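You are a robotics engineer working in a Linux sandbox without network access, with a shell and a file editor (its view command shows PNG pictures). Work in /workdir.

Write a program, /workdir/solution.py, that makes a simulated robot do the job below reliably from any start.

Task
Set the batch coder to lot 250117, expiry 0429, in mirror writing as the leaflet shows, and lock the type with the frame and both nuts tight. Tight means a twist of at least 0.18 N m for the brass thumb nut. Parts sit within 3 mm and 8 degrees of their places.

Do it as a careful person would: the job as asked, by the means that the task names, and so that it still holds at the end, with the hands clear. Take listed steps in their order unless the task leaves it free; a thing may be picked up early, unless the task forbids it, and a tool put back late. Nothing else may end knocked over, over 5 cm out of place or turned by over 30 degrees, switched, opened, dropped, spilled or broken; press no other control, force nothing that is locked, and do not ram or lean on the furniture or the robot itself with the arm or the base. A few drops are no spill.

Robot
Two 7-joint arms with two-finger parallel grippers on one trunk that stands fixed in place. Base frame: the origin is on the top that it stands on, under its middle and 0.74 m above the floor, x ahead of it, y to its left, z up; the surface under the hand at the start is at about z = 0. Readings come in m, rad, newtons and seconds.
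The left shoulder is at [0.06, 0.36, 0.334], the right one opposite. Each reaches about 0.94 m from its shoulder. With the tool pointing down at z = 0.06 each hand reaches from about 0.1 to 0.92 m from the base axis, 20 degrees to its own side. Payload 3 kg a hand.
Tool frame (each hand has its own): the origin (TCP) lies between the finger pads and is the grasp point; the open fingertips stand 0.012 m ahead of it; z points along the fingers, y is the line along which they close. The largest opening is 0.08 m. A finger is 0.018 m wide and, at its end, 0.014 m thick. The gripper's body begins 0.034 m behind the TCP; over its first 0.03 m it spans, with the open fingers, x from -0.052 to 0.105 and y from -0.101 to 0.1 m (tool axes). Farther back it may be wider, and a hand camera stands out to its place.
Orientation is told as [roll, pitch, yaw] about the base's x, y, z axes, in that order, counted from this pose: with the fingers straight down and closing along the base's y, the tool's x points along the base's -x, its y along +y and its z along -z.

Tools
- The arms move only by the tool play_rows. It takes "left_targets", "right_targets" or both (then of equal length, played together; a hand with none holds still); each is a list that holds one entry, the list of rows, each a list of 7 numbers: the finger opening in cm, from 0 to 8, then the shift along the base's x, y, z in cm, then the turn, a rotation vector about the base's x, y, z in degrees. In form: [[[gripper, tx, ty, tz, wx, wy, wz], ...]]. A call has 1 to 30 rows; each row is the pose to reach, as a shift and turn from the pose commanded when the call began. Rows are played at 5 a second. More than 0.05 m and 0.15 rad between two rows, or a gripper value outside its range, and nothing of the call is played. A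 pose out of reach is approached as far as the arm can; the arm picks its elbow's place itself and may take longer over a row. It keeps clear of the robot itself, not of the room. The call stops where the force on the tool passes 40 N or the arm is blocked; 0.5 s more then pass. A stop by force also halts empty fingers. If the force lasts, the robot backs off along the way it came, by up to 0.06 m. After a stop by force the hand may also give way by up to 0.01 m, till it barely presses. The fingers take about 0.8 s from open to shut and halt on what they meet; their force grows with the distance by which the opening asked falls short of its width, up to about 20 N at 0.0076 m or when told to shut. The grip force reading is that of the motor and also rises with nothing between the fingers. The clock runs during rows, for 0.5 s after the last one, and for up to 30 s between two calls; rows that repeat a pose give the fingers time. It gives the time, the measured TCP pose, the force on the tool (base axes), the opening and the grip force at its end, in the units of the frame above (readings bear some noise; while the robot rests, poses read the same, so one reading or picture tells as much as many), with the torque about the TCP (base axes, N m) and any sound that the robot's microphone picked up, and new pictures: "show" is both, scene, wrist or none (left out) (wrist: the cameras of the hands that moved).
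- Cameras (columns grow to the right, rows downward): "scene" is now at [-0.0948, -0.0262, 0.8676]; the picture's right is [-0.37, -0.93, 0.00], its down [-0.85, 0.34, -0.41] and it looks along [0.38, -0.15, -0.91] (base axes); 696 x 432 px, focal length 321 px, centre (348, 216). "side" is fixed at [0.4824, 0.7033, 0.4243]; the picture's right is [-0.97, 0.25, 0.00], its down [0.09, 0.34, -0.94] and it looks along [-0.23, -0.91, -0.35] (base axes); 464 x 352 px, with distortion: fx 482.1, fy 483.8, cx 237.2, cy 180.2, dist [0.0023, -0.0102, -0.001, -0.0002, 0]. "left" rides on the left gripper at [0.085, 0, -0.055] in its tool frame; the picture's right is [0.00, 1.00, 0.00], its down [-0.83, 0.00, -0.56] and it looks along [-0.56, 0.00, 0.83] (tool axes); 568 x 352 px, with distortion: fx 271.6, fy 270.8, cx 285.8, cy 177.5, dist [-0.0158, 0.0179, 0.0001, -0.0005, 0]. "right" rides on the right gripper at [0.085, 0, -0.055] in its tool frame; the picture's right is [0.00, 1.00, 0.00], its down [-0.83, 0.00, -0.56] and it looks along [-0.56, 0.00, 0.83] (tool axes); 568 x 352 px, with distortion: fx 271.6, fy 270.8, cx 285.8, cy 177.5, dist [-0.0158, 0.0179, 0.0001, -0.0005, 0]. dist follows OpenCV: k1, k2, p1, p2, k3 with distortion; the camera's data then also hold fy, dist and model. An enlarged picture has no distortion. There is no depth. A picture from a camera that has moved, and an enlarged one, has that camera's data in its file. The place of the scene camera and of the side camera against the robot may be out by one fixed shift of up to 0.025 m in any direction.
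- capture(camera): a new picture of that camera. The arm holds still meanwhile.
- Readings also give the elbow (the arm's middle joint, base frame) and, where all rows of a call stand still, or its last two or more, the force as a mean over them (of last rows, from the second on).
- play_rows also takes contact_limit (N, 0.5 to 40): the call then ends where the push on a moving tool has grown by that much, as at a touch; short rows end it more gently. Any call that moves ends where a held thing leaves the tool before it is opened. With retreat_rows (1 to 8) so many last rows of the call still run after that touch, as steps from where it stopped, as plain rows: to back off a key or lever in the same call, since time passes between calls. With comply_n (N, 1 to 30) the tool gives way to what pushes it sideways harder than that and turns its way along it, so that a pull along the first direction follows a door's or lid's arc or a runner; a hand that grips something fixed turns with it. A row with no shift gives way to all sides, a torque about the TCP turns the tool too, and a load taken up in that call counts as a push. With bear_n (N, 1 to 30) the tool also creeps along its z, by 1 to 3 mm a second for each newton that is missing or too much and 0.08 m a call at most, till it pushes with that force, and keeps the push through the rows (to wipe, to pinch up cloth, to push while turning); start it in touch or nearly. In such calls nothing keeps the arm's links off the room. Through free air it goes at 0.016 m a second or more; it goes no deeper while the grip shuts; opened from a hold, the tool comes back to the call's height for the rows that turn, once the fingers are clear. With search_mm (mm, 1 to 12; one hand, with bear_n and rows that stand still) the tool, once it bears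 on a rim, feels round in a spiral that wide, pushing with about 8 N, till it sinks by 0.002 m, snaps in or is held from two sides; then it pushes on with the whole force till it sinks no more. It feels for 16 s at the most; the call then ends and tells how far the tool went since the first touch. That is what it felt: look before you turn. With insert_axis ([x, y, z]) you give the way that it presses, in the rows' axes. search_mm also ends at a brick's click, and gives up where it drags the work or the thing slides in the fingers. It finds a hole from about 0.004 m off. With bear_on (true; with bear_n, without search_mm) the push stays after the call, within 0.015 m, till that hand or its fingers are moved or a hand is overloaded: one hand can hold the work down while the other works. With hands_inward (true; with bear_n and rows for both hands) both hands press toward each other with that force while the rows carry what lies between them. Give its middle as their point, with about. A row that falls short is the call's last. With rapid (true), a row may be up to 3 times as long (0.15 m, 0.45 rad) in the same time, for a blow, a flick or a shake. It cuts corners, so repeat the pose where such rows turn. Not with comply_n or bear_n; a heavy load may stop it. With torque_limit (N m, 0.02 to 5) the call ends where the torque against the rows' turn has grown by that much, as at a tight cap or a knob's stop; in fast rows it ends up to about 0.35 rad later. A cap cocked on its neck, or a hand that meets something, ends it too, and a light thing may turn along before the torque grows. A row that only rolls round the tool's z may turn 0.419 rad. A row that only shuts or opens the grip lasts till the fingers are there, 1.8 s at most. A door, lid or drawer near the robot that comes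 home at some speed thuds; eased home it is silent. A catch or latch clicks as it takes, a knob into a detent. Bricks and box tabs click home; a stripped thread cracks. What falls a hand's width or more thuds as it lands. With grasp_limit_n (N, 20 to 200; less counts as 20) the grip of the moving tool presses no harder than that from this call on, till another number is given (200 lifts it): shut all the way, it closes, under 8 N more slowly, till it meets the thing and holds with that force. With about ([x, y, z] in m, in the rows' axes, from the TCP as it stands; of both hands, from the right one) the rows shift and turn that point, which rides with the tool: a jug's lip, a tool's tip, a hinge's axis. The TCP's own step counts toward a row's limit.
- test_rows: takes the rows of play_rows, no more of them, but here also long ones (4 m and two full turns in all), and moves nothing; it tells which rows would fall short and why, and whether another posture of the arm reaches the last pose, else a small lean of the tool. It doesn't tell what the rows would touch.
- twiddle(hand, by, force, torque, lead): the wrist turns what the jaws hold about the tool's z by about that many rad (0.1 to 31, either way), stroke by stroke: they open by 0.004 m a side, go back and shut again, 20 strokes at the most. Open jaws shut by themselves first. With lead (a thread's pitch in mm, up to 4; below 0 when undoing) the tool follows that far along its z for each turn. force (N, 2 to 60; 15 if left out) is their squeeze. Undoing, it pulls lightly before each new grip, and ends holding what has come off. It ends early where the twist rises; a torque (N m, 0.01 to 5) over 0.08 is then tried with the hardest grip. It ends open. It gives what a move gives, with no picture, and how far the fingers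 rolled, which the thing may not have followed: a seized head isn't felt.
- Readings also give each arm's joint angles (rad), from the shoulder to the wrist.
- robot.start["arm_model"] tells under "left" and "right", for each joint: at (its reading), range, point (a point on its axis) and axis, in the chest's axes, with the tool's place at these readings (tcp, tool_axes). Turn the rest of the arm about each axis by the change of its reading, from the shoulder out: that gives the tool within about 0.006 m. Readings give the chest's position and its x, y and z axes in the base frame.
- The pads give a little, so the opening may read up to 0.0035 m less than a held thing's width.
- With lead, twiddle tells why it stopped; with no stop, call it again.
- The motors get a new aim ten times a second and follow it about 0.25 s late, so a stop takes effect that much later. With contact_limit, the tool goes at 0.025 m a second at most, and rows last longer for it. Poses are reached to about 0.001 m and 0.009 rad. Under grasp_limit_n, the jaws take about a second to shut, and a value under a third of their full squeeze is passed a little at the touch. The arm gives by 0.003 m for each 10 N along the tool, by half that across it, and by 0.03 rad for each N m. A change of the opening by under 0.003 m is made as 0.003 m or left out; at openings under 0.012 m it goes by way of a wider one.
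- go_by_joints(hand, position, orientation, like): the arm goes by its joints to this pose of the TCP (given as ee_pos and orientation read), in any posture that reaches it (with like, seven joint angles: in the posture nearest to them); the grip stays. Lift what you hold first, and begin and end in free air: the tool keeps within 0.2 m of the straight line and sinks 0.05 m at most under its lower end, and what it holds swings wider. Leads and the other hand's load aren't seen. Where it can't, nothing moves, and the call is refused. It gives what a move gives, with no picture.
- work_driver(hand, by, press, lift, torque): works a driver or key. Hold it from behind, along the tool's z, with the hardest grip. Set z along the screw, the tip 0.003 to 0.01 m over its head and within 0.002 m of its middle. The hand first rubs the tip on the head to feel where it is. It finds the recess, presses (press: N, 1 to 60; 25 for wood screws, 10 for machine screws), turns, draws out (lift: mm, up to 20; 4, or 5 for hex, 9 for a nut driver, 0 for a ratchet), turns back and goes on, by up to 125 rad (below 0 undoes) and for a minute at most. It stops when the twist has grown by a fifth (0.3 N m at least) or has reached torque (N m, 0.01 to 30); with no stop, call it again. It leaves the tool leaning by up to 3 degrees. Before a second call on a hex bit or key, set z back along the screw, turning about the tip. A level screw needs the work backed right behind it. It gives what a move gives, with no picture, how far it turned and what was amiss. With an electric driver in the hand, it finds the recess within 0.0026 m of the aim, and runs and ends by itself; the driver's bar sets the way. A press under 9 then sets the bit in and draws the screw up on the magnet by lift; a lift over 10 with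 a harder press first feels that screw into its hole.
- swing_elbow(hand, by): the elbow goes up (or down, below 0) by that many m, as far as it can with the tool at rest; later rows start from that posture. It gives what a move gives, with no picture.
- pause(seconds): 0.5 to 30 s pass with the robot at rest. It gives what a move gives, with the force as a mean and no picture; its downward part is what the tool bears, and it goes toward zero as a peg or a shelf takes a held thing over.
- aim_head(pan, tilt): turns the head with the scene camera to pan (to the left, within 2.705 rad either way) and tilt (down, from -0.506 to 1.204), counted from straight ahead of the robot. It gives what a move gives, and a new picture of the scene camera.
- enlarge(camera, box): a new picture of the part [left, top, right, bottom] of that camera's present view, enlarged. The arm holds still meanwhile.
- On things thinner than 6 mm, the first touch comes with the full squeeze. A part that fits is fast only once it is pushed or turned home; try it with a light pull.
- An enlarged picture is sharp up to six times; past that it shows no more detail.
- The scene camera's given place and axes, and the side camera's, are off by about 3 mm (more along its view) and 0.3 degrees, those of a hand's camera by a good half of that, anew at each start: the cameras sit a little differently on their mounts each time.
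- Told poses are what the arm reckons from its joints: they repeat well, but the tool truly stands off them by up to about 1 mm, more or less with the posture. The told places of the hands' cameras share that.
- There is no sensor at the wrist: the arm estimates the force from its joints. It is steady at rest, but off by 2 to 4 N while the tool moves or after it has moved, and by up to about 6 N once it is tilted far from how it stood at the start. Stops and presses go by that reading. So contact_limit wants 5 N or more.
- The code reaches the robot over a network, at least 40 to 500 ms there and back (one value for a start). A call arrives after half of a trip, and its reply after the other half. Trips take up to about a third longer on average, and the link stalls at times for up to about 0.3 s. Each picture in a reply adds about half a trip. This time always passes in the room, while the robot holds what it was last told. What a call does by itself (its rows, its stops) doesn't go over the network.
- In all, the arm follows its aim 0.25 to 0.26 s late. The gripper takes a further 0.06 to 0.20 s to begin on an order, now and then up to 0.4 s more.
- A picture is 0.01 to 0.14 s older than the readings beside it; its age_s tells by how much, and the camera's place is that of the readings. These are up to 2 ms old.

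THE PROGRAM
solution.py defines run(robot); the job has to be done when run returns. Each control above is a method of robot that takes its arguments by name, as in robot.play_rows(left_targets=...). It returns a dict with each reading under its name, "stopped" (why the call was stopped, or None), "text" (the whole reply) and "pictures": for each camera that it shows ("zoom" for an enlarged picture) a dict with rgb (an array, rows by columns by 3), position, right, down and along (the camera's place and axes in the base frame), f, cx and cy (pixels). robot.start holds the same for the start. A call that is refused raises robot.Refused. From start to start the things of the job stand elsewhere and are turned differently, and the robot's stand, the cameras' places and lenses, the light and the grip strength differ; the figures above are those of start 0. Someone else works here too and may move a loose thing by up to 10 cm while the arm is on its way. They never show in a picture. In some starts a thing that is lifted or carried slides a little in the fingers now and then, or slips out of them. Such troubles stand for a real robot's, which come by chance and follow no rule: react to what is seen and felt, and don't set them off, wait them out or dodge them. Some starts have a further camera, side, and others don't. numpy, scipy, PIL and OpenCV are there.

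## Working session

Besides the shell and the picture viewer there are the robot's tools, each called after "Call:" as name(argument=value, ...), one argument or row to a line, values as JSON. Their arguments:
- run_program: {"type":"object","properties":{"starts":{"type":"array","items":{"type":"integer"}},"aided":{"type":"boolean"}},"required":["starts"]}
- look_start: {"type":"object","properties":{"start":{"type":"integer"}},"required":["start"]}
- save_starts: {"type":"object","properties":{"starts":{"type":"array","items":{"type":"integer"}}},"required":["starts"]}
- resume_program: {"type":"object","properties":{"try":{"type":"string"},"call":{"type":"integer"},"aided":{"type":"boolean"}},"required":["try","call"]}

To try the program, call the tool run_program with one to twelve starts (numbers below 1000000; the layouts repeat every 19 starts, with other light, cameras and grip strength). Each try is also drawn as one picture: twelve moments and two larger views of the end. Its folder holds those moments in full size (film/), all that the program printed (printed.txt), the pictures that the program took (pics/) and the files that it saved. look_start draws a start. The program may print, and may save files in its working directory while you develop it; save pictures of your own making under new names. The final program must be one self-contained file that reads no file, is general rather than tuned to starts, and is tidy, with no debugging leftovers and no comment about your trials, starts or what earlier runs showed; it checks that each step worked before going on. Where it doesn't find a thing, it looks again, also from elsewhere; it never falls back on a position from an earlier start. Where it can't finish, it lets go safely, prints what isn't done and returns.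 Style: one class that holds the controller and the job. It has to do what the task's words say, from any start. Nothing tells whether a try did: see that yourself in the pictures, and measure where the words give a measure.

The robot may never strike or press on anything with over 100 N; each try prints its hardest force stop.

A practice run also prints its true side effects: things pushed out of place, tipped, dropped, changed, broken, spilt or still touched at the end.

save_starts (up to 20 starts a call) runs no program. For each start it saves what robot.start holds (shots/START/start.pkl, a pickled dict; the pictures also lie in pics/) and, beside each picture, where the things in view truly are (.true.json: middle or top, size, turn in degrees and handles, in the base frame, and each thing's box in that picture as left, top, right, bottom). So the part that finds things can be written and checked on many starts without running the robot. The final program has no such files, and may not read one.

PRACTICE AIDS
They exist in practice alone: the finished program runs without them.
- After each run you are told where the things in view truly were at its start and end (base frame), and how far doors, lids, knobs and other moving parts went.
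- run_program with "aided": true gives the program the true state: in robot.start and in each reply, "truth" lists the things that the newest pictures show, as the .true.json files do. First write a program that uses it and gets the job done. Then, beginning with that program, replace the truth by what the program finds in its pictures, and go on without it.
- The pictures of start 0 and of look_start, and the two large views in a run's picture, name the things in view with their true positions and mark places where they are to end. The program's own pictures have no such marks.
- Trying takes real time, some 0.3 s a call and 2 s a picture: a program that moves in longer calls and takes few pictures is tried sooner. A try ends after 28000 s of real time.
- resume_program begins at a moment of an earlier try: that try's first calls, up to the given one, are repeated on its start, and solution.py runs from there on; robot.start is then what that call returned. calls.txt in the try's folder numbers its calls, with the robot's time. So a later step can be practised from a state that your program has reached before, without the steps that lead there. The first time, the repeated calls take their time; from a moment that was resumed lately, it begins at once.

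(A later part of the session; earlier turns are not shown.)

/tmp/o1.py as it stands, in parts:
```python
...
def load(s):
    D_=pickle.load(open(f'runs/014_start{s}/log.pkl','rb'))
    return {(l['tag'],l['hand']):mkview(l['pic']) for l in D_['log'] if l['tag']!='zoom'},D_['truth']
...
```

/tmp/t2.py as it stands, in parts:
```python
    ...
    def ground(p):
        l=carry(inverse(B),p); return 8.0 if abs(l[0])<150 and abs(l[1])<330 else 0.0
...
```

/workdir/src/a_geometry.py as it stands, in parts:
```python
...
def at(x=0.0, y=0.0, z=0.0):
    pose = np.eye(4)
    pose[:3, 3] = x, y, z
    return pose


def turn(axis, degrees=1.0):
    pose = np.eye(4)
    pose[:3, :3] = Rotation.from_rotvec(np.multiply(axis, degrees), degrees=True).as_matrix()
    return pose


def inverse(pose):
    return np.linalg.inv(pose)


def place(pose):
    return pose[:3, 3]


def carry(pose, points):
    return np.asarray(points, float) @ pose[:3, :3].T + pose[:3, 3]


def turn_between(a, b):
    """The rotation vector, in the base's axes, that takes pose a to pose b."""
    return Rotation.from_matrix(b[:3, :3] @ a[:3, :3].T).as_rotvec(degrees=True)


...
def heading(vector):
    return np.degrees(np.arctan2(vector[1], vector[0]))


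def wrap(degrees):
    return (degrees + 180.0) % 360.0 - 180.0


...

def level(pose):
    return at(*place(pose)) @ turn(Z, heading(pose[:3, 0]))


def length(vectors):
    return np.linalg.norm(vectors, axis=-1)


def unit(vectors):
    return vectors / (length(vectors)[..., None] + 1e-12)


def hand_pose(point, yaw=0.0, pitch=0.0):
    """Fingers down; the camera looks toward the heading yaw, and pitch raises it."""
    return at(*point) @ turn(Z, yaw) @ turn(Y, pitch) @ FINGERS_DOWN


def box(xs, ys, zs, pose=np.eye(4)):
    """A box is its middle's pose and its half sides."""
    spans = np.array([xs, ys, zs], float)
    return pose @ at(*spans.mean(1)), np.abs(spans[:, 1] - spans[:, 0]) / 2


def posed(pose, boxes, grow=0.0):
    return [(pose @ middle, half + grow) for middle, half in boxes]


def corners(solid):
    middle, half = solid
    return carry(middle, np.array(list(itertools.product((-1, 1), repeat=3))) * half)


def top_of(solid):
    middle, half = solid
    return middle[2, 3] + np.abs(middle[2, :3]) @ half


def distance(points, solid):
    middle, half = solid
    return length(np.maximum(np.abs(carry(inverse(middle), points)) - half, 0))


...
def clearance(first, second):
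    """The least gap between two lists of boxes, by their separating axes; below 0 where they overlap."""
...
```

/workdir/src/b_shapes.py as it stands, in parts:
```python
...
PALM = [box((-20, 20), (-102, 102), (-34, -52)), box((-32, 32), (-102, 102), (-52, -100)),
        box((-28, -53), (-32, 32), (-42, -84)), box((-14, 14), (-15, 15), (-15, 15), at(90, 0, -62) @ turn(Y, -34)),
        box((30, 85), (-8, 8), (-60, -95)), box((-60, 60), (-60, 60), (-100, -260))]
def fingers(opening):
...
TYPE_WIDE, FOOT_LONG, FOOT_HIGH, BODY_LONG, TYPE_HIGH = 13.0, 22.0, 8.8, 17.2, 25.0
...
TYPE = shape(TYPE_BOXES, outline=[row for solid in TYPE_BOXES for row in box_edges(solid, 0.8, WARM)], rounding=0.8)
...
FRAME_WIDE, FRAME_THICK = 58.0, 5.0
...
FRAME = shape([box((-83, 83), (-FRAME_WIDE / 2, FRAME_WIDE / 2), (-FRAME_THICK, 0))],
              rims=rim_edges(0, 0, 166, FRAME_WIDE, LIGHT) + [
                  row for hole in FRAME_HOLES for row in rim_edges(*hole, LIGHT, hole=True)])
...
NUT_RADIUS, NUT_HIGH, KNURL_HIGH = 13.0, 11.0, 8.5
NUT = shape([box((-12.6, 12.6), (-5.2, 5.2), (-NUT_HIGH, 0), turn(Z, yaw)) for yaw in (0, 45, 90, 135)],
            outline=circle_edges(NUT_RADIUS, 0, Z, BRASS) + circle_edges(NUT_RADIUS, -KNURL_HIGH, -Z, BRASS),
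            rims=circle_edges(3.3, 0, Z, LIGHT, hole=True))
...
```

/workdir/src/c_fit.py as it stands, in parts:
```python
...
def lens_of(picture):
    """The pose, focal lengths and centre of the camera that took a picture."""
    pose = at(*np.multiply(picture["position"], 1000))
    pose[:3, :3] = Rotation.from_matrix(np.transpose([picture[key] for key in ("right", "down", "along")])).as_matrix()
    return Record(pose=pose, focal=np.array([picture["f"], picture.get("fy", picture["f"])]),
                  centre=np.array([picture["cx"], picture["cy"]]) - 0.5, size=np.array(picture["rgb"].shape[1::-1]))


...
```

```bash
cd /workdir && cat build.py dev_tail.py devlib.py; cat /tmp/arm.py; cat /tmp/lst.py; ls; ls runs | tail -30
```

```text
import sys,glob,re
src=''.join(open(f).read() for f in sorted(glob.glob('/workdir/src/*.py')))
a=sys.argv[1:]
if a[:1]==['final']: out=src
else:
    cfg={k:(int(v) if v.isdigit() else v) for k,v in (x.split('=') for x in a)}
    out=src+open('/workdir/dev_tail.py').read().replace('__CFG__',repr(cfg))
    if 'extra' in cfg: out+=open('/workdir/'+cfg['extra']).read()
    if 'run' in cfg: print([l for l in open('/workdir/runs/%s/log.txt'%cfg['run']) if l.startswith('==== step %d '%cfg['step'])])
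compile(out,'solution.py','exec'); open('/workdir/solution.py','w').write(out); print(len(src.split('\n')),'lines')


# ================================================================ DEV
import pickle, time, os, sys, traceback
np.set_printoptions(precision=2, suppress=True, linewidth=200)
DEV = Record(out=None, calls=0, depth=0, views=[], step=0, cfg=__CFG__, truth=[], joints=[])
PARTS = dict(TYPE=TYPE, NUT=NUT, FRAME=FRAME, HOLDER=HOLDER, TRAYS=TRAYS, LEAFLET=LEAFLET)
def pname(p): return [k for k, v in PARTS.items() if v is p][0]
def log(*a): print(' ' * DEV.depth + ' '.join(str(x) for x in a), file=DEV.out)
def fmt(x):
    if isinstance(x, np.ndarray) and x.shape == (4, 4):
        if x[2, 2] < -0.3: return 'H%s y%.1f p%.1f' % (place(x).round(1), wrap(yaw_of(x)), np.degrees(np.arctan2(x[2, 0], -x[2, 2])))
        return 'P%s y%.1f l%.1f' % (place(x).round(1), heading(x[:3, 0]), lean(x))
    if isinstance(x, np.ndarray): return str(x.round(1)) if x.size < 7 else 'arr'
    if isinstance(x, Record):
        d = vars(x)
        if 'stance' in d: return '<%s %s %s g%g s%.2f>' % (x.stance, x.figure, '-' if x.pose is None else '%s y%.0f z%.0f l%.0f' % (middle(x.part, x.pose).round(1), heading(x.pose[:3, 0]), heading(x.pose[:3, 2]), lean(x.pose)), x.ground, d.get('score', 0))
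        if 'use' in d: return '<%s %s %s o%.0f c%.1f>' % (x.use, d.get('hand'), fmt(x.pose), x.opening, x.cost)
        if 'boxes' in d: return pname(x)
        if 'smooth' in d: return 'view%d' % x.n
        return 'rec'
    if isinstance(x, (list, tuple)): return '[%s]' % ','.join(map(fmt, x)) if len(x) < 3 else '[..]'
    if isinstance(x, float): return '%.2f' % x
    return getattr(x, '__name__', None) or str(x)
class Spy:
    def __init__(s, r): s.r = r; s.start = r.start; s.Refused = r.Refused
    def __getattr__(s, name):
        def call(**kw):
            res = getattr(s.r, name)(**kw); DEV.calls += 1
            if res.get('truth'): DEV.truth = res['truth']
            if name in ('play_rows', 'go_by_joints', 'swing_elbow'):
                h = DEV.job.hand; rows = kw.get(h + '_targets', [[]])[0]
                extra = [l[:150] for l in res['text'].split('\n') if not l.startswith(('t:', 'left_', 'right_', 'chest', 'head', 'stopped in', 'truth', 'left joints allow', 'right joints allow', 'hardest press', 'stops so far', 'the left tool went', 'the right tool went'))]
                log('.%d' % DEV.calls, res['t'], h[0], len(rows), ' '.join('%s=%s' % (k[:6], v) for k, v in kw.items() if not isinstance(v, list)), np.array(res[h + '_ee_pos']) * 1000, np.degrees(res[h + '_orientation']).round(1), 'F', res[h + '_ft_force'], 'Tz', res[h + '_ft_torque'][2], 'w', round(res[h + '_width'] * 1000, 1), res[h + '_grasp_force'], 'q3 %.1f q7 %.0f' % (res[h + '_joint angles'][2], np.degrees(res[h + '_joint angles'][6])), (res['stopped'] or '')[10:110], extra or '')
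            if 'left_joint angles' in res: DEV.joints.append((DEV.calls, name, DEV.job.hand, {k: v for k, v in res.items() if k.startswith(('left_', 'right_'))}, kw))
            if name == 'test_rows' and res['text'] != 'every row is in reach': log('.test', res['text'][:170])
            return res
        return call
def traced(name):
    inner = getattr(BatchCoder, name)
    def outer(self, *a, **k):
        log('>', name, *map(fmt, a)); DEV.depth += 1
        try: r = inner(self, *a, **k)
        except Exception as e:
            log('!', repr(e)[:200]); raise
        finally: DEV.depth -= 1
        if r is not None: log('<', name, fmt(r))
        return r
    setattr(BatchCoder, name, outer)
for _n in 'find_bench calibrate survey identify find inspect choose_grasp pick put_down release look_at_work look_at_nut wiggle recover start_nut screw_nut locate_frame locate_holder height_over'.split():
    if hasattr(BatchCoder, _n): traced(_n)
_look = BatchCoder.look
def look_(self, points=None):
    v = _look(self, points); v.n = DEV.calls; v.fits = []
    DEV.views.append(Record(**{k: x for k, x in vars(v).items() if k != 'smooth'})); DEV.views[-1].truth = DEV.truth
    return v
BatchCoder.look = look_
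_fit = fit
def fit(views, part, guess, *a, **k):
    pose, share = _fit(views, part, guess, *a, **k)
    if len(views) == 1 and sys._getframe(1).f_code.co_name not in ('examine', '<listcomp>', '<genexpr>'):
        log('fit', views[0].n, pname(part), fmt(pose), 'moved', six(inverse(guess) @ pose), 'share %.2f' % share); views[0].fits.append((pname(part), pose))
    return pose, share
_read = read_figure
def read_figure(view, pose, *a):
    r = _read(view, pose, *a)
    if a: log('read', view.n, r[0], '%.2f' % r[1], 'flip' if r[2][:3, 1] @ pose[:3, 1] < 0 else '')
    return r
class P(pickle.Pickler):
    def persistent_id(s, o): return next((k for k, v in PARTS.items() if v is o), None)
class U(pickle.Unpickler):
    def persistent_load(s, k): return PARTS[k]
_attempt = BatchCoder.attempt
def attempt_(self, name, step, *a):
    DEV.step += 1; cfg = DEV.cfg
    if DEV.step < cfg.get('step', 0): return True
    if DEV.step == cfg.get('step'):
        DEV.calls, state = U(open('/workdir/runs/%s/state%02d.pkl' % (cfg['run'], DEV.step), 'rb')).load()
        vars(self).update(state); self.readings = self.robot.start if 'left_ee_pos' in self.robot.start else state['readings']
    if DEV.step > cfg.get('last', 99): return True
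    P(open('state%02d.pkl' % DEV.step, 'wb')).dump((DEV.calls, {k: ({a: b for a, b in v.items() if a != 'pictures'} if k == 'readings' else v) for k, v in vars(self).items() if k != 'robot'}))
    log('==== step', DEV.step, name, 'after call', DEV.calls, 'cpu %.0f' % time.process_time())
    r = _attempt(self, name, step, *a)
    if DEV.step == 1 and self.frame:
        log('holder', fmt(self.holder), 'board', fmt(self.board), 'leaflet', fmt(self.leaflet), 'frame', fmt(self.frame), [six(c.error) for c in self.cameras.values()])
        for t in self.things: log('  have', fmt(t))
    return r
BatchCoder.attempt = attempt_
def run(robot):
    DEV.out = open('log.txt', 'w', buffering=1)
    DEV.job = BatchCoder(Spy(robot))
    try: DEV.job.run()
    except Exception: log(traceback.format_exc()); print(traceback.format_exc()[-900:])
    finally: pickle.dump(DEV.views, open('views.pkl', 'wb')); pickle.dump(DEV.joints, open('joints.pkl', 'wb'))
import sys, pickle, json, glob
_src=''.join(open(f).read() for f in sorted(glob.glob('/workdir/src/*.py')))
exec(compile(_src,'lib','exec'))
np.set_printoptions(precision=2,suppress=True,linewidth=170)
PARTS = dict(TYPE=TYPE, NUT=NUT, FRAME=FRAME, HOLDER=HOLDER, TRAYS=TRAYS, LEAFLET=LEAFLET)
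def mkview(p,corr=np.eye(4),blockers=()):
    v=lens_of(p); v.told=v.pose; v.pose=v.pose@corr; v.rgb=p['rgb']; v.smooth=cv2.GaussianBlur(np.float32(p['rgb']),(0,0),0.7); v.blockers=list(blockers); return v
def draw(view,items,blockers=(),scale=1):
    im=cv2.resize(np.ascontiguousarray(view.rgb[:,:,::-1]),None,fx=scale,fy=scale,interpolation=cv2.INTER_CUBIC)
    for part,pose in items:
        pt,_,_=visible_edges(view,part,pose,blockers)
        for u in project(view,pt): cv2.circle(im,tuple(int(round(x*16)) for x in (u+.5)*scale-.5),12,(0,0,255) if part is not TYPE else (0,255,0),-1,cv2.LINE_AA,4)
    return np.ascontiguousarray(im[::-1,::-1])
def truth_pose(t,z): return at(t['centre'][0]*1000,t['centre'][1]*1000,z)@turn(Z,t['yaw'])
class U(pickle.Unpickler):
    def persistent_load(s, k): return PARTS[k]
def run_dir(n): return glob.glob('/workdir/runs/%s*'%n)[0]
def load_view(run,n):
    d=run_dir(run); v=[v for v in pickle.load(open(d+'/views.pkl','rb')) if v.n==n][0]
    allv=[x.n for x in pickle.load(open(d+'/views.pkl','rb'))]
    f=sorted(glob.glob(d+'/pics/*zoom.png'))[allv.index(n)]
    v.rgb=cv2.imread(f)[:,:,::-1].copy(); v.smooth=cv2.GaussianBlur(np.float32(v.rgb),(0,0),0.7); return v
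import sys; sys.path.insert(0,'/workdir')
from devlib import *
st=pickle.load(open('/workdir/shots/14/start.pkl','rb'))
def model(h):
    m=st['arm_model'][h]; c=np.array(st['chest position'])*1000
    T=at(*(np.array(m['tcp'])*1000+c)); T[:3,:3]=Rotation.from_matrix(np.array(m['tool_axes']).T).as_matrix()
    return Record(at=np.array(m['at']),lim=np.array(m['range']),point=np.array(m['point'])*1000+c,axis=unit(np.array(m['axis'])),tool=T)
def fk(m,q):
    T=np.eye(4); P=[];A=[]
    for k in range(7):
        P.append(carry(T,m.point[k])); A.append(T[:3,:3]@m.axis[k])
        T=T@at(*m.point[k])@turn(m.axis[k],np.degrees(q[k]-m.at[k]))@at(*-m.point[k])
    return T@m.tool,np.array(P),np.array(A)
def step(m,q,goal,W=np.ones(7),bias=None,it=2):
    for i in range(it):
        T,P,A=fk(m,q); J=np.vstack([np.cross(A,place(T)-P).T/1000,A.T])
        e=np.r_[(place(goal)-place(T))/1000,np.radians(turn_between(T,goal))]
        Ji=(J*W).T@np.linalg.inv((J*W)@J.T+1e-6*np.eye(6))
        q=q+Ji@e
        if bias is not None and i==0: q=q+(np.eye(7)-Ji@J)@bias(q)
    return q
def rowpose(T,r): return at(*np.array(r[1:4])*10)@turned_about(place(T),turn(r[4:7]),T)
def data(run):
    L=pickle.load(open(run_dir(run)+'/joints.pkl','rb')); out=[]
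    for a,b in zip(L,L[1:]):
        h=b[2]; out.append((b[0],b[1],h,np.array(a[3][h+'_joint angles']),np.array(b[3][h+'_joint angles']),b[4].get(h+'_targets',[[]])[0],b[3]))
    return out
if __name__=='__main__':
    M={h:model(h) for h in SIDES}
    for n,name,h,q0,q1,rows,r in data('017'):
        m=M[h]; T=fk(m,q0)[0]; q=q0
        for row in rows: q=step(m,q,rowpose(T,row))
        if n<72 or name!='play_rows': print(n,name[:4],len(rows),q1,'pred d',(q-q1)[:3],'elbow',(np.array(r[h+'_elbow'])*1000).round(),'err',length(fk(m,q)[1][3]-np.array(r[h+'_elbow'])*1000).round())
import json,glob,pickle
for s in range(19):
    st=pickle.load(open(f'shots/{s}/start.pkl','rb'))
    print('=== ',s, list(st['pictures']), st['left_ee_pos'], st['right_ee_pos'], st.get('chest position'), st.get('head pan, tilt'), st['pictures']['left']['f'],st['pictures']['left']['rgb'].shape,st['pictures']['scene']['f'])
    seen={}
    for f in sorted(glob.glob(f'shots/{s}/pics/*.true.json')):
        for t in json.load(open(f))['things']:
            seen[(t['name'],tuple(t['centre']))]=t
    for k,t in sorted(seen.items()):
        print('  ',t['name'],t['centre'],t['yaw'],t['tilt'], t['size'] if 'type' not in t['name'] or 'holder' in t['name'] else '', {a:b for a,b in t.items() if a not in('name','centre','yaw','tilt','size','box','foot_top_z')} or '')
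__pycache__
build.py
dev.py
dev_tail.py
devlib.py
geo.py
mont.py
pics
runs
shots
showlog.py
solution.py
src
start0
state.pkl
v
x1.py
002_start0
003_start3
004_start14
004_start4
005_start1
006_start14
007_start14
008_start14
009_start14
010_start14
011_start14
012_start14
013_start14
014_start0
014_start1
014_start13
014_start15
014_start16
014_start17
014_start2
014_start6
014_start8
014_start9
015_start14
016_start14
017_start14
018_start14
```

```bash
cd /workdir && cat > /tmp/lst2.py <<'E'
import json,glob,pickle
for s in range(19):
    st=pickle.load(open(f'shots/{s}/start.pkl','rb'))
    seen={}
    for f in sorted(glob.glob(f'shots/{s}/pics/*.true.json')):
        for t in json.load(open(f))['things']:
            seen[(t['name'],tuple(t['centre']))]=t
    out=[]
    for k,t in sorted(seen.items()):
        c=[round(x*1000) for x in t['centre']]
        out.append('%s(%d,%d,%d|%d%s)'%(t['name'].replace('type ','t').replace(' ','')[:6],*c,t['yaw'],'' if abs(t['tilt'])<3 else ' T%d'%t['tilt']))
    print('=',s,'L',[round(x*1000) for x in st['left_ee_pos']],'R',[round(x*1000) for x in st['right_ee_pos']],' '.join(out))
E
python3 /tmp/lst2.py | cut -c1-620; python3 - <<'E'
import pickle,numpy as np
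np.set_printoptions(precision=3,suppress=True,linewidth=170)
st=pickle.load(open('/workdir/shots/14/start.pkl','rb'))
for h in('left','right'):
    m=st['arm_model'][h]
    for k,v in m.items(): print(h,k,np.array(v).tolist())
print(st.keys())
E
```

```text
= 0 L [558, -43, 363] R [392, -404, 346] blueth(306,-20,29|87) brasst(400,-284,14|171) brasst(409,-192,14|134) coderl(616,-75,133|-91) figure(285,-285,21|-93) figure(493,-306,21|12) figure(479,-212,21|154) figure(188,-282,7|95 T90) figure(183,104,7|-80 T90) figure(488,6,21|-5) figure(218,-399,21|36) figure(210,221,21|-161) figure(278,-183,21|131) figure(345,145,21|-84) figure(449,174,21|-8) lockin(435,-70,19|-90)
= 1 L [441, 522, 363] R [512, 35, 289] blueth(270,80,29|-90) brasst(359,227,14|138) brasst(408,193,14|86) coderl(575,80,133|-90) coderw(300,80,8|-90) figure(287,-269,7|41 T90) figure(377,-45,21|-72) figure(159,-70,21|113) figure(177,357,21|-26) figure(463,235,7|177 T90) figure(183,21,21|-94) figure(160,130,21|-82) figure(187,180,21|87) figure(351,388,21|101) figure(464,102,7|5 T90) lockin(385,80,19|-90)
= 2 L [417, 508, 362] R [621, 68, 275] blueth(320,80,29|-90) brasst(350,-130,14|-95) brasst(411,274,14|-54) coderl(625,80,133|-90) coderw(350,80,8|-90) figure(431,-213,21|-64) figure(475,-92,21|112) figure(161,67,7|-24 T90) figure(217,362,21|13) figure(337,203,21|-138) figure(140,-187,13|82) figure(214,235,21|-64) figure(278,434,7|-139 T90) figure(322,391,21|41) figure(466,209,21|120) lockin(435,80,19|-90)
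= 3 L [508, 234, 255] R [502, -190, 294] blueth(320,-70,29|-90) brasst(496,82,14|-84) brasst(497,-69,14|-106) coderl(625,-70,133|-90) figure(398,-343,21|72) figure(400,-233,21|128) figure(247,-140,21|-82) figure(122,54,13|-125) figure(341,85,21|25) figure(211,-72,21|107) figure(345,-239,21|-88) figure(206,203,21|-109) figure(233,247,21|177) figure(395,137,21|99) figure(492,163,21|177) lockin(435,-70,19|-90)
= 4 L [530, 313, 283] R [659, -185, 294] blueth(316,1,29|-91) brasst(429,-198,14|164) brasst(481,190,14|73) coderl(621,-18,133|-89) figure(388,-313,21|-90) figure(491,-5,21|64) figure(236,-40,21|23) figure(203,152,21|1) figure(479,148,21|-175) figure(234,-320,21|136) figure(338,-168,21|-89) figure(211,295,21|74) figure(230,245,21|-42) figure(402,258,21|-48) figure(435,119,21|-104) lockin(431,0,19|-91)
= 5 L [605, 216, 353] R [577, -257, 338] blueth(317,-120,29|-89) brasst(385,22,14|-104 T7) brasst(451,1,14|-142) coderl(620,-91,133|-90) figure(466,-362,21|-134) figure(400,-285,21|-55) figure(225,-320,21|-112) figure(234,-104,21|-80) figure(327,99,21|-23) figure(226,-167,21|-67) figure(345,-288,21|-87) figure(195,130,21|132) figure(227,-224,21|51) figure(428,85,21|90) figure(468,107,21|162) lockin(432,-118,19|-89)
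= 6 L [573, 351, 264] R [636, -67, 254] blueth(320,80,29|-90) brasst(455,-134,14|-40) brasst(497,141,14|162) coderl(625,80,133|-90) figure(306,-245,21|3) figure(392,-45,21|-148) figure(272,-37,21|125) figure(206,278,21|-76) figure(463,189,21|112) figure(219,-176,21|59) figure(345,-89,21|-88) figure(224,376,21|43) figure(235,91,21|-142) figure(410,366,21|-178) figure(514,67,7|129 T90) lockin(435,80,19|-90)
= 7 L [479, 331, 271] R [536, -38, 279] blueth(310,72,29|-90) brasst(421,-52,14|-103) brasst(443,244,14|158) coderl(616,79,133|-89) figure(477,-178,21|8) figure(395,-130,21|-161) figure(203,-1,21|110) figure(223,156,21|107) figure(476,80,21|161) figure(205,-247,21|-80) figure(336,-97,21|-88) figure(202,242,21|-62) figure(211,325,21|110) figure(384,265,21|-161) figure(418,312,21|-148) lockin(425,73,19|-90)
= 8 L [492, 337, 264] R [559, -77, 330] blueth(320,80,29|-90) brasst(424,-50,14|-77) brasst(463,191,14|93) coderl(625,80,133|-90) figure(334,-147,21|-6) figure(490,-94,21|-71) figure(207,-22,21|-73) figure(175,156,10|-86 T98) figure(499,112,21|41) figure(264,-279,7|179 T90) figure(345,-89,21|-88) figure(211,224,21|-146) figure(245,24,21|124) figure(308,394,21|93) figure(397,207,21|-176) lockin(435,80,19|-90)
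= 9 L [555, 70, 351] R [553, -373, 328] blueth(320,-120,29|-90) brasst(368,62,14|115 T7) brasst(412,-300,14|-166) coderl(625,-120,133|-90) figure(460,-352,21|-84) figure(516,-169,10|-88 T98) figure(187,-335,7|-1 T90) figure(290,231,7|-144 T90) figure(444,-233,21|-5) figure(255,-244,21|95) figure(345,-289,21|-88) figure(205,180,21|-76) figure(212,116,21|13) figure(465,111,21|-10) figure(498,-5,21|-60) lockin(435,-120,19|-90)
= 10 L [490, 315, 335] R [551, -96, 313] blueth(320,-20,29|-90) brasst(421,-234,14|85) brasst(497,51,14|135) coderl(625,-20,133|-90) figure(307,-349,21|-173) figure(474,-136,21|-48) figure(217,-304,21|17) figure(239,65,21|-81) figure(445,182,21|82) figure(212,-41,21|-43) figure(345,-189,21|-88) figure(169,185,7|154 T90) figure(279,294,21|17) figure(316,196,21|-26) figure(362,152,21|-74) lockin(435,-20,19|-90)
= 11 L [546, 426, 291] R [667, -173, 304] blueth(320,-20,29|-90) brasst(413,105,14|-128) brasst(494,-41,14|80) coderl(625,-20,133|-90) figure(409,-301,21|173) figure(496,33,21|-136) figure(250,-67,21|53) figure(210,23,21|-27) figure(394,151,21|78) figure(214,-63,21|-170) figure(345,-189,21|-88) figure(210,147,21|-33) figure(219,220,21|157) figure(420,218,21|-40) figure(490,191,21|-86) lockin(435,-20,19|-90)
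= 12 L [509, 164, 325] R [552, -296, 321] blueth(308,28,29|-85) brasst(400,133,14|-76) brasst(486,-135,14|155) coderl(620,-11,133|-91) figure(487,-272,21|154) figure(450,-240,21|94) figure(268,-328,21|-107) figure(241,155,21|5) figure(448,195,21|54) figure(224,-228,21|-28) figure(345,-189,21|-88) figure(202,192,21|32) figure(205,-140,21|85) figure(421,-130,21|147) figure(433,276,21|128) lockin(435,-20,19|-90)
= 13 L [456, 322, 325] R [557, -50, 344] blueth(308,130,29|-108) brasst(396,284,14|47) brasst(480,-81,14|177) coderl(621,99,133|-89) figure(450,-154,21|-17) figure(403,-97,21|-67) figure(230,-191,21|-115) figure(212,314,21|113) figure(354,5,21|-134) figure(262,-212,21|-180) figure(344,-67,21|-88) figure(215,191,21|-11) figure(227,354,21|138) figure(475,232,21|-168) figure(479,365,21|-84) lockin(433,103,19|-90)
= 14 L [481, 256, 298] R [533, -172, 278] blueth(320,-20,29|-90) brasst(396,150,14|-90) brasst(407,-141,14|-170) coderl(625,-20,133|-90) figure(418,-306,21|99) figure(483,-168,21|-113) figure(246,-136,21|115) figure(206,298,21|27) figure(345,149,21|-85) figure(274,-295,21|87) figure(345,-189,21|-88) figure(280,222,21|77) figure(283,293,21|147) figure(429,201,21|47) figure(484,147,21|131) lockin(435,-20,19|-90)
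= 15 L [605, 277, 350] R [558, -220, 290] blueth(317,-48,29|98) brasst(342,79,14|-156) brasst(496,-29,14|159) coderl(625,-20,133|-90) figure(421,-281,21|-128) figure(478,-185,21|-34) figure(213,-132,21|3) figure(301,206,21|-159) figure(368,172,21|-174) figure(230,-281,21|-60) figure(345,-189,21|-88) figure(207,-34,21|159) figure(219,61,21|-42) figure(345,287,21|-105) figure(439,198,21|27) lockin(435,-20,19|-90)
= 16 L [603, 208, 355] R [566, -391, 346] blueth(320,-70,29|-90) brasst(468,111,14|-5) brasst(472,-240,14|-123) coderl(616,-168,133|-91) figure(391,-372,21|68) figure(397,-194,21|133) figure(183,-191,7|102 T90) figure(99,135,13|-129) figure(347,134,21|-81) figure(217,-380,21|61) figure(345,-239,21|-88) figure(206,-135,21|20) figure(286,44,21|126) figure(405,44,21|88) figure(484,188,21|64) lockin(435,-70,19|-90)
= 17 L [444, 490, 362] R [527, 79, 271] blueth(270,30,29|-90) brasst(316,202,14|-96 T6) brasst(449,-157,14|-3) coderl(575,30,133|-90) coderw(300,30,8|-90) figure(401,-205,21|-10) figure(295,-185,21|-98) figure(109,72,10|92 T98) figure(243,355,21|166) figure(428,222,21|27) figure(194,66,21|-178) figure(167,-4,21|90) figure(167,244,21|-139) figure(337,57,21|-178) figure(385,313,21|125) lockin(385,30,19|-90)
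= 18 L [481, 210, 304] R [557, -323, 271] blueth(311,-59,29|-92) brasst(361,101,14|-165) brasst(363,172,14|-174) coderl(625,-20,133|-90) figure(393,-318,21|127) figure(464,-194,21|176) figure(260,-315,21|-21) figure(297,200,21|-138) figure(400,104,21|-160) figure(225,-187,21|1) figure(339,-177,21|-90) figure(203,-94,21|90) figure(244,-95,21|-153) figure(371,318,21|68) figure(450,110,21|-180) lockin(434,-11,19|-91)
left at [0.08971, -0.30439, 0.14853, 2.49006, 0.05393, 0.954, 0.19932]
left range [[-2.86234, 2.86234], [-1.72788, 1.72788], [-2.86234, 2.86234], [0.10472, 3.03687], [-2.86234, 2.86234], [-0.57596, 3.12414], [-3.64774, 2.07694]]
left point [[0.06, 0.36, 0.0], [0.06, 0.36, 0.0], [-0.0343, 0.3685, 0.3015], [0.0421, 0.3493, 0.326], [0.3948, 0.2733, 0.1708], [0.3948, 0.2733, 0.1708], [0.481, 0.2558, 0.0638]]
left axis [[0.0, 0.0, -1.0], [0.0896, 0.996, 0.0], [0.2984, -0.0269, -0.9541], [0.2293, 0.9724, 0.0443], [-0.7991, 0.162, 0.5789], [0.199, 0.98, 0.0004], [0.0006, -0.0006, 1.0]]
left slides [False, False, False, False, False, False, False]
left tcp [0.481, 0.2559, -0.0362]
left tool_axes [[-1.0, 0.001, 0.0006], [0.001, 1.0, 0.0006], [-0.0006, 0.0006, -1.0]]
right at [0.2974, -0.05201, 0.07976, 2.2787, 0.00506, 0.91525, 0.37402]
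right range [[-2.86234, 2.86234], [-1.72788, 1.72788], [-2.86234, 2.86234], [0.10472, 3.03687], [-2.86234, 2.86234], [-0.57596, 3.12414], [-3.64774, 2.07694]]
right point [[0.06, -0.36, 0.0], [0.06, -0.36, 0.0], [0.0443, -0.3648, 0.3156], [0.1209, -0.3345, 0.3199], [0.4509, -0.2046, 0.151], [0.4509, -0.2046, 0.151], [0.5327, -0.1724, 0.0439]]
right axis [[0.0, 0.0, 1.0], [-0.293, 0.9561, 0.0], [-0.0496, -0.0152, 0.9987], [-0.3682, 0.9297, -0.0041], [0.7376, 0.2894, -0.6101], [-0.3653, 0.9309, -0.0001], [-0.0005, -0.0003, -1.0]]
right slides [False, False, False, False, False, False, False]
right tcp [0.5327, -0.1725, -0.0561]
right tool_axes [[-1.0, 0.0002, 0.0005], [0.0002, 1.0, -0.0003], [-0.0005, -0.0003, -1.0]]
dict_keys(['stopped', 'text', 't', 'left_ee_pos', 'left_orientation', 'left_ft_force', 'left_ft_torque', 'left_width', 'left_grasp_force', 'left_joint angles', 'left_elbow', 'right_ee_pos', 'right_orientation', 'right_ft_force', 'right_ft_torque', 'right_width', 'right_grasp_force', 'right_joint angles', 'right_elbow', 'chest position', 'chest axes', 'pictures', 'arm_model'])
```

```bash
cd /workdir && cp -r src /tmp/src_bak1 && python3 - <<'E'
import re
p='src/a_geometry.py'; s=open(p).read()
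s=s.replace("""    pose[:3, :3] = Rotation.from_rotvec(np.multiply(axis, degrees), degrees=True).as_matrix()
    return pose
""","""    pose[:3, :3] = cv2.Rodrigues(np.radians(np.multiply(axis, degrees), dtype=float))[0]
    return pose


def pose_of(metres, axes):
    \"\"\"The pose with an origin and three axes as the robot tells them.\"\"\"
    pose = at(*np.multiply(metres, 1000))
    pose[:3, :3] = Rotation.from_matrix(np.transpose(axes)).as_matrix()
    return pose
""")
s=s.replace("""def level(pose):
    return at(*place(pose)) @ turn(Z, heading(pose[:3, 0]))
""","""def level(pose, height):
    return at(*place(pose)[:2], height) @ turn(Z, heading(pose[:3, 0]))


def raised(pose, height):
    \"\"\"A pose lifted to a height, unless it is higher.\"\"\"
    return at(z=max(0, height - pose[2, 3])) @ pose
""")
open(p,'w').write(s)
p='src/c_fit.py'; s=open(p).read()
s=s.replace("""    pose = at(*np.multiply(picture["position"], 1000))
    pose[:3, :3] = Rotation.from_matrix(np.transpose([picture[key] for key in ("right", "down", "along")])).as_matrix()
    return Record(pose=pose, focal=np.array([picture["f"], picture.get("fy", picture["f"])]),
""","""    return Record(pose=pose_of(picture["position"], [picture[key] for key in ("right", "down", "along")]),
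                  focal=np.array([picture["f"], picture.get("fy", picture["f"])]),
""")
open(p,'w').write(s)
E
cat > src/e_plan.py <<'E'


# ---------------------------------------------------------------- the arms

SIDES = {"left": 1, "right": -1}
TABLE = box((-900, 900), (-900, 900), (-50, 0))
TRUNK = [box((-80, 70), (-45, 45), (0, 900))] + [box((-100, 125), (y - 70, y + 70), (0, 400)) for y in (-360, 360)]
LOW_WAY, HIGH_WAY = 92.0, 145.0  # the least heights for going across by rows and by the joints


def bounds(middle, half):
    """What the arms keep clear of: the trunk, and walls that may stand to either side of the work."""
    return TRUNK + [box((-900, 900), middle + side * np.array([half, half + 200]), (0, 900)) for side in (-1, 1)]


def arm_of(start, hand):
    model, chest = start["arm_model"][hand], pose_of(start["chest position"], start["chest axes"])
    span = np.array(model["range"]) + [0.09, -0.09]
    span[5, 0] = 0.2  # a straight wrist spins
    return Record(hand=hand, side=SIDES[hand], rest=np.array(model["at"]), span=span, bounds=bounds(0, 495),
                  points=carry(chest, np.multiply(model["point"], 1000)), axes=unit(model["axis"] @ chest[:3, :3].T),
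                  tool=chest @ pose_of(model["tcp"], model["tool_axes"]))


def links(arm, joints):
    """The hand's pose at these joint angles, and a point on and the direction of each joint's axis."""
    pose, points, axes = np.eye(4), [], []
    for point, axis, angle in zip(arm.points, arm.axes, np.degrees(joints - arm.rest)):
        points.append(carry(pose, point))
        axes.append(pose[:3, :3] @ axis)
        pose = pose @ turned_about(point, turn(axis, angle), np.eye(4))
    return pose @ arm.tool, np.array(points), np.array(axes)


def reach(arm, joints, pose, free=np.ones(7)):
    """The joint angles that give a pose with the least change of those that are free; None if none are found."""
    for _ in range(16):
        now, points, axes = links(arm, joints)
        miss = np.r_[(place(pose) - place(now)) / 1000, np.radians(turn_between(now, pose))]
        if length(miss) < 0.001:
            return joints
        rates = np.vstack([np.cross(axes, place(now) - points).T / 1000, axes.T]) * free
        change = rates.T @ np.linalg.solve(rates @ rates.T + 1e-5 * np.eye(6), miss)
        joints = joints + change / max(1, 2 * np.abs(change).max())
    return None


def is_sound(arm, joints):
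    """Whether a posture keeps the joints off their ends and the links within bounds."""
    if joints is None or (joints < arm.span[:, 0]).any() or (joints > arm.span[:, 1]).any():
        return False
    _, (_, _, upper, elbow, wrist, _, flange), axes = links(arm, joints)
    spots = [upper, flange, (elbow + wrist) / 2, elbow + 55 * axes[3], elbow - 55 * axes[3],
             wrist + 72 * axes[5], wrist - 72 * axes[5]]
    return all(distance(spots, solid).min() > 58 for solid in arm.bounds)


def posture(arm, pose):
    """Sound joint angles for a pose and the air above it, with the elbow as upright as may be; else None."""
    for swivel in (0, 0.4, -0.4):
        guess = np.r_[np.radians(-arm.side * azimuth(arm, pose)) - swivel, 0, swivel, 2.2, 0, 1.1,
                      np.radians(twist(arm, pose))]
        joints = reach(arm, guess, pose, free=np.arange(7) != 2)
        if is_sound(arm, joints) and is_sound(arm, reach(arm, joints, raised(pose, HIGH_WAY))):
            return joints
    return None


def can_reach(arm, *poses):
    return all(posture(arm, pose) is not None for pose in poses)


def stays_sound(arm, joints, poses):
    """Whether rows through the poses leave the arm in sound postures, and little swivelled at the end."""
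    for pose in poses:
        joints = reach(arm, joints, pose)
        if not is_sound(arm, joints):
            return False
    return abs(joints[2]) < 0.6


def azimuth(arm, pose):
    return heading(carry(pose, -200 * Z) - arm.points[0])


def yaw_of(pose):
    return heading(pose[:3, 1]) - 90


def twist(arm, pose):
    """About how far the last joint is turned when the hand has this pose."""
    return (arm.side * (yaw_of(pose) - azimuth(arm, pose)) + 225) % 360 - 225


def effort(arm, pose):
    """A cost for turning the wrist nearly to its end, and for reaching over to the other arm's side."""
    turned = twist(arm, pose)
    return max(0, turned - 100, -188 - turned) / 4 + max(0, -arm.side * pose[1, 3]) / 100


# ---------------------------------------------------------------- ways and grasps

PAD = 6.0  # how far the middle of the pads stands ahead of the tool's origin
LOWEST_PITCH = -33  # any lower, and the camera meets the board


def steps(start, end, swing=0.0, stride=45.0):
    """Poses from one to another, a row apart, that turn by swing about the vertical on the way."""
    shift, tilt = place(end) - place(start), turn_between(turn(Z, swing) @ start, end)
    count = int(max(length(shift) / stride, (abs(swing) + length(tilt)) / 8)) + 1
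    return [at(*share * shift) @ turned_about(
        place(start), turn(Z, swing * (share - 1)) @ turn(tilt, share) @ turn(Z, swing), start)
        for share in np.arange(1, count + 1) / count]


def least_room(poses, solids, obstacles):
    return min(clearance(posed(pose, solids), obstacles) for pose in poses)


def way_by_rows(arm, joints, start, end, solids, obstacles):
    """Up, across and down again, with room for the solids that ride with the hand; None if that cannot be."""
    swing = wrap(azimuth(arm, end) - azimuth(arm, start)) + arm.side * (twist(arm, end) - twist(arm, start))
    for height in (LOW_WAY, HIGH_WAY):
        first, last = raised(start, height), raised(end, height)
        across = steps(first, last, swing)
        way = steps(start, first) + across + steps(last, end)
        if least_room(across[:-1] or across, solids, obstacles) > 10 and stays_sound(arm, joints, way):
            return way
    return None


def way_by_joints(arm, joints, start, end, solids, obstacles):
    """The poses over start and end between which to go by the joints, and the posture to arrive in."""
    goal, ways = posture(arm, end), []
    for height in (HIGH_WAY, 200, 270, 350) if goal is not None else ():
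        first, last = raised(start, height), raised(end, height)
        before, after = reach(arm, joints, first), reach(arm, goal, last)
        if before is not None and is_sound(arm, after):
            swept = [links(arm, between)[0] for between in np.linspace(before, after, 26)[1:-1]]
            ways.append((least_room(swept, solids, obstacles), first, last, after))
            if ways[-1][0] > 25:
                break
    best = max(ways, key=lambda way: way[0], default=[0])
    return best[1:] if best[0] > 4 else None


def as_rows(start, poses, opening):
    rows, last = [], np.zeros(3)
    for pose in poses:
        way = turn_between(start, pose)
        last = way if length(way - last) < 180 else way - 360 * unit(way)
        rows.append([opening / 10, *((place(pose) - place(start)) / 10).tolist(), *last.tolist()])
    return rows


def has_room(pose, opening, ground, obstacles, margin):
    """Whether a hand can stand there; only its fingers may come near the ground."""
    standing = [solid for solid in obstacles if top_of(solid) > ground + 1]
    return (clearance(posed(pose, fingers(opening)), standing) > margin
            and clearance(posed(pose, PALM), obstacles) > margin + 3)


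def turned_about(point, rotation, pose):
    return at(*point) @ rotation @ at(*-point) @ pose


def swung(pose, point, old, new):
    """A pose turned about a point by the least angle that takes one direction to another."""
    return turned_about(point, turn(unit(np.cross(old, new)), np.degrees(np.arccos(min(old @ new, 1)))), pose)


def settled(pose):
    """A pose with its most upright axis set truly upright."""
    up = pose[:3, np.abs(pose[2, :3]).argmax()]
    return swung(pose, place(pose), up * np.sign(up[2]), Z)


def upright_pitch(held):
    """The pitch of the hand at which a thing that it holds so stands upright."""
    return np.degrees(np.arctan2(held[0, 2], -held[2, 2]))


def holds(thing):
    """The ways to hold a thing: the axis to close along, the point between the pads, the width there, a cost."""
    if thing.part is NUT:
        return [(carry(turn(Z, yaw), Y), -Z, 2 * NUT_RADIUS, 0) for yaw in range(0, 180, 15)]
    if thing.part is FRAME:
        return [(Y, [x, 0, 0.5], FRAME_WIDE, abs(x) / 10) for x in (0, -15, 15, -28, 28)]
    height, long = {"upright": (23, BODY_LONG), "on its head": (4, FOOT_LONG)}.get(thing.stance, (19.5, BODY_LONG))
    options = [(X, height * Z, TYPE_WIDE, 0), (Y, height * Z, long, 0), (Z, 0.5 * TYPE_HIGH * Z, TYPE_HIGH, 0.5)]
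    return [option for option in options if abs(thing.pose[2, :3] @ option[0]) < 0.5]


def use_of(thing, axis, pitch, held):
    """Whether a hand that holds a thing so can fit it, can tilt it toward upright, or can only move it."""
    if thing.part is not TYPE or thing.stance == "upright":
        return "fit" if pitch == 0 and axis is not X else "move"
    toward_foot = abs(upright_pitch(held)) < 65 or thing.stance == "on its head"
    return "tilt" if pitch > 30 and axis is not Z and toward_foot else "move"


def grasps(thing):
    """The poses in which a hand may take a thing. Fingers that close askew on a type turn it straight."""
    pose = settled(thing.pose) if np.abs(thing.pose[2, :3]).max() > 0.998 else thing.pose
    pitches = {"frame": (0,), "nut": (0, -20, 20), "upright": (0, -20, 20, 40)}.get(thing.stance, (46, 40, 20, 0, -20))
    points = np.vstack([corners(solid) for solid in posed(thing.pose, thing.part.boxes)])
    for (axis, point, width, cost), flip, pitch in itertools.product(holds(thing), (0, 180), pitches):
        point, across = carry(thing.pose, point), pose[:3, :3] @ axis
        tool = hand_pose(point, heading(across) - 90 + flip, pitch) @ at(z=-PAD)
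        tips = min(corners(solid)[:, 2].min() for solid in posed(tool, fingers(0)))
        tool = at(z=max(0, thing.ground + 1.3 - tips)) @ tool
        held = inverse(tool) @ swung(pose, point, across, unit(across * [1, 1, 0]))
        use = use_of(thing, axis, pitch, held)
        for skew in (0, -11, 11, -22, 22) if thing.part is TYPE else (0,):
            askew = turned_about(point, turn(Z, skew), tool)
            span = 2 * np.abs((points - point) @ askew[:3, 1]).max()
            for gap, margin, risk in ((6, 3, 0), (2.5, 1, 2)):
                yield Record(use=use, pose=askew, held=held, width=width, span=span, opening=span + 2 * gap,
                             margin=margin, cost=cost + risk + abs(skew) / 8 + abs(pitch - 46 * (use == "tilt")) / 15)


def ranked_grasps(thing, goals, obstacles, arms):
    """The grasps that have room and are in reach, the best first, and those of the first arm before their equals.

    goals are the poses in which the thing may be fitted.
    """
    options = []
    for grasp, (rank, arm) in itertools.product(grasps(thing), enumerate(arms)):
        cost, use = grasp.cost + effort(arm, grasp.pose) + 0.6 * rank, grasp.use
        if use == "fit":
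            extra, goal = min(((effort(arm, goal @ inverse(grasp.held)), goal) for goal in goals), key=lambda o: o[0])
            options.append(Record(**{**vars(grasp), "arm": arm, "cost": cost + extra, "goal": goal}))
        if use != "fit" or thing.part is not NUT:
            use = "move" if use == "fit" else use
            options.append(Record(**{**vars(grasp), "arm": arm, "cost": cost + 5.5 * (use == "move"), "use": use}))
    for grasp in sorted(options, key=lambda grasp: grasp.cost):
        onward = [grasp.goal @ inverse(grasp.held)] if grasp.use == "fit" else []
        if (has_room(grasp.pose, grasp.opening, thing.ground, obstacles, grasp.margin)
                and can_reach(grasp.arm, grasp.pose, *onward)):
            yield grasp


def stroke_yaws(stud):
    """The hand's yaws, on the holder, between which the fingers pass the types as they turn a nut."""
    return (80, -8) if stud[0] < 0 else (8, -80)
E
cat > /tmp/t_arm.py <<'E'
import sys,time; sys.path.insert(0,'/workdir')
from devlib import *
st=pickle.load(open('/workdir/shots/14/start.pkl','rb'))
A={h:arm_of(st,h) for h in SIDES}
for by in (-120,0,103):
  a=A['right']; a.bounds=bounds(by,590)
  print('right arm, board y',by)
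  t=time.time();n=0
  for x in range(540,79,-40):
    row=''
    for y in range(480,-481,-30):
        ps=[posture(a,hand_pose((x,y,35),yaw)) for yaw in (0,90)]; n+=2
        ok=[p for p in ps if p is not None]
        row+=' .' if not ok else ' #' if abs(ok[0][2])<.1 else ' +' if ok[0][2]>0 else ' -'
    print('%4d'%x,row)
  print((time.time()-t)/n)
E
python3 /tmp/t_arm.py
```

```text
right arm, board y -120
 540  . . . . . . . # # # # # # # # # # # # # # # # # # # # # # # # # #
 500  . . . . . . # # # # # # # # # # # # # # # # # # # # # # # # # # #
 460  . . . . . # # # # # # # # # # # # # # # # # # + + + + + + + + + +
 420  . . . . . # # # # # # # # # # # # # # # + + + + . . . . . . . . .
 380  . . . . # # # # # # # # # # # # # # # + + . . . . . . . . . . . .
 340  . . . + + + # # # # # # # # # # # + + . . . . . . . . . . . . . .
 300  . . . + + + + + + # # # # # # # + + . . . . . . . . . . . . . . .
 260  . . . . . + + + + # # # # # # # + . . . . . . . . . . . . . . . .
 220  . . . . . . + + + # # # + + . . . . . . . . . . . . . . . . . . .
 180  . . . . . . . + + # # . . . . . . . . . . . . . . . . . . . . . .
 140  . . . . . . . . . + . . . . . . . . . . . . . . . . . . . . . . .
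 100  . . . . . . . . . . . . . . . . . . . . . . . . . . . . . . . . .
0.00508839584360219
right arm, board y 0
 540  . . . . . . . # # # # # # # # # # # # # # # # # # # # # # # # # #
 500  . . . . . . # # # # # # # # # # # # # # # # # # # # # # # # # # #
 460  . . . . . # # # # # # # # # # # # # # # # # # + + + + + + + + - -
 420  . . . . . # # # # # # # # # # # # # # # + + + + . . . . . . . . .
 380  . . . . # # # # # # # # # # # # # # # + + . . . . . . . . . . . .
 340  . . . + + + # # # # # # # # # # # + + . . . . . . . . . . . . . .
 300  . . . + + + + + + # # # # # # # + + . . . . . . . . . . . . . . .
 260  . . . . . + + + + # # # # # # # + . . . . . . . . . . . . . . . .
 220  . . . . . . + + + # # # + + . . . . . . . . . . . . . . . . . . .
 180  . . . . . . . + + # # . . . . . . . . . . . . . . . . . . . . . .
 140  . . . . . . . . . + . . . . . . . . . . . . . . . . . . . . . . .
 100  . . . . . . . . . . . . . . . . . . . . . . . . . . . . . . . . .
0.005123139932902173
right arm, board y 103
 540  . . . . . . . # # # # # # # # # # # # # # # # # # # # # - . . . .
 500  . . . . . . # # # # # # # # # # # # # # # # # # # # # # - . . . .
 460  . . . . . # # # # # # # # # # # # # # # # # # + + - . . . . . . .
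 420  . . . . . # # # # # # # # # # # # # # # + + + + . . . . . . . . .
 380  . . . . # # # # # # # # # # # # # # # + + . . . . . . . . . . . .
 340  . . . + + + # # # # # # # # # # # + + . . . . . . . . . . . . . .
 300  . . . + + + + + + # # # # # # # + + . . . . . . . . . . . . . . .
 260  . . . . . + + + + # # # # # # # + . . . . . . . . . . . . . . . .
 220  . . . . . . + + + # # # + + . . . . . . . . . . . . . . . . . . .
 180  . . . . . . . + + # # . . . . . . . . . . . . . . . . . . . . . .
 140  . . . . . . . . . + . . . . . . . . . . . . . . . . . . . . . . .
 100  . . . . . . . . . . . . . . . . . . . . . . . . . . . . . . . . .
0.0054748702530909065
```

```bash
cd /workdir && python3 - <<'E'
p='src/e_plan.py'; s=open(p).read()
s=s.replace("""    span = np.array(model["range"]) + [0.09, -0.09]
    span[5, 0] = 0.2  # a straight wrist spins
    return Record(hand=hand, side=SIDES[hand], rest=np.array(model["at"]), span=span, bounds=bounds(0, 495),
                  points=carry(chest, np.multiply(model["point"], 1000)), axes=unit(model["axis"] @ chest[:3, :3].T),
                  tool=chest @ pose_of(model["tcp"], model["tool_axes"]))
""","""    return Record(hand=hand, side=SIDES[hand], rest=np.array(model["at"]), span=np.add(model["range"], [0.09, -0.09]),
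                  points=carry(chest, np.multiply(model["point"], 1000)), axes=unit(model["axis"] @ chest[:3, :3].T),
                  tool=chest @ pose_of(model["tcp"], model["tool_axes"]), bounds=bounds(0, 495))
""")
s=s.replace("""    \"\"\"A cost for turning the wrist nearly to its end, and for reaching over to the other arm's side.\"\"\"
    turned = twist(arm, pose)
    return max(0, turned - 100, -188 - turned) / 4 + max(0, -arm.side * pose[1, 3]) / 100
""","""    \"\"\"A cost for turning the wrist nearly to its end, for working close to the shoulder, and for reaching over.\"\"\"
    turned, out = twist(arm, pose), length((carry(pose, -200 * Z) - arm.points[0])[:2])
    return max(0, turned - 100, -188 - turned) / 4 + max(0, 380 - out) / 30 + max(0, -arm.side * pose[1, 3]) / 150
""")
open(p,'w').write(s)
E
python3 /tmp/t_arm.py
```

```text
right arm, board y -120
 540  . . . . . . . # # # # # # # # # # # # # # # # # # # # # # # # # #
 500  . . . . . . # # # # # # # # # # # # # # # # # # # # # # # # # # #
 460  . . . . . # # # # # # # # # # # # # # # # # # # # # # # # # # # #
 420  . . . . . # # # # # # # # # # # # # # # # # # # # # # # # # # # #
 380  . . . . # # # # # # # # # # # # # # # # # # # # # # + + + + + # #
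 340  . . . + + + # # # # # # # # # # # # # # # # # . . . . . . . . . .
 300  . . . + + + + + + # # # # # # # # # # # # . . . . . . . . . . . .
 260  . . . . . + + + + # # # # # # # # # # # . . . . . . . . . . . . .
 220  . . . . . . + + + # # # + + . . . . # . . . . . . . . . . . . . .
 180  . . . . . . . + + # # . . . . . . . . . . . . . . . . . . . . . .
 140  . . . . . . . . . + . . . . . . . . . . . . . . . . . . . . . . .
 100  . . . . . . . . . . . . . . . . . . . . . . . . . . . . . . . . .
0.005329155861729324
right arm, board y 0
 540  . . . . . . . # # # # # # # # # # # # # # # # # # # # # # # # # #
 500  . . . . . . # # # # # # # # # # # # # # # # # # # # # # # # # # #
 460  . . . . . # # # # # # # # # # # # # # # # # # # # # # # # # # # #
 420  . . . . . # # # # # # # # # # # # # # # # # # # # # # # # # # # #
 380  . . . . # # # # # # # # # # # # # # # # # # # # # # + + + + + # #
 340  . . . + + + # # # # # # # # # # # # # # # # # . . . . . . . . . .
 300  . . . + + + + + + # # # # # # # # # # # # . . . . . . . . . . . .
 260  . . . . . + + + + # # # # # # # # # # # . . . . . . . . . . . . .
 220  . . . . . . + + + # # # + + . . . . # . . . . . . . . . . . . . .
 180  . . . . . . . + + # # . . . . . . . . . . . . . . . . . . . . . .
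 140  . . . . . . . . . + . . . . . . . . . . . . . . . . . . . . . . .
 100  . . . . . . . . . . . . . . . . . . . . . . . . . . . . . . . . .
0.005443090140217483
right arm, board y 103
 540  . . . . . . . # # # # # # # # # # # # # # # # # # # # # - . . . .
 500  . . . . . . # # # # # # # # # # # # # # # # # # # # # # - . . . .
 460  . . . . . # # # # # # # # # # # # # # # # # # # # # # # . . . . .
 420  . . . . . # # # # # # # # # # # # # # # # # # # # # # # . . . . .
 380  . . . . # # # # # # # # # # # # # # # # # # # # # # . . . . . . .
 340  . . . + + + # # # # # # # # # # # # # # # # # . . . . . . . . . .
 300  . . . + + + + + + # # # # # # # # # # # # . . . . . . . . . . . .
 260  . . . . . + + + + # # # # # # # # # # # . . . . . . . . . . . . .
 220  . . . . . . + + + # # # + + . . . . # . . . . . . . . . . . . . .
 180  . . . . . . . + + # # . . . . . . . . . . . . . . . . . . . . . .
 140  . . . . . . . . . + . . . . . . . . . . . . . . . . . . . . . . .
 100  . . . . . . . . . . . . . . . . . . . . . . . . . . . . . . . . .
0.005511469612217912
```

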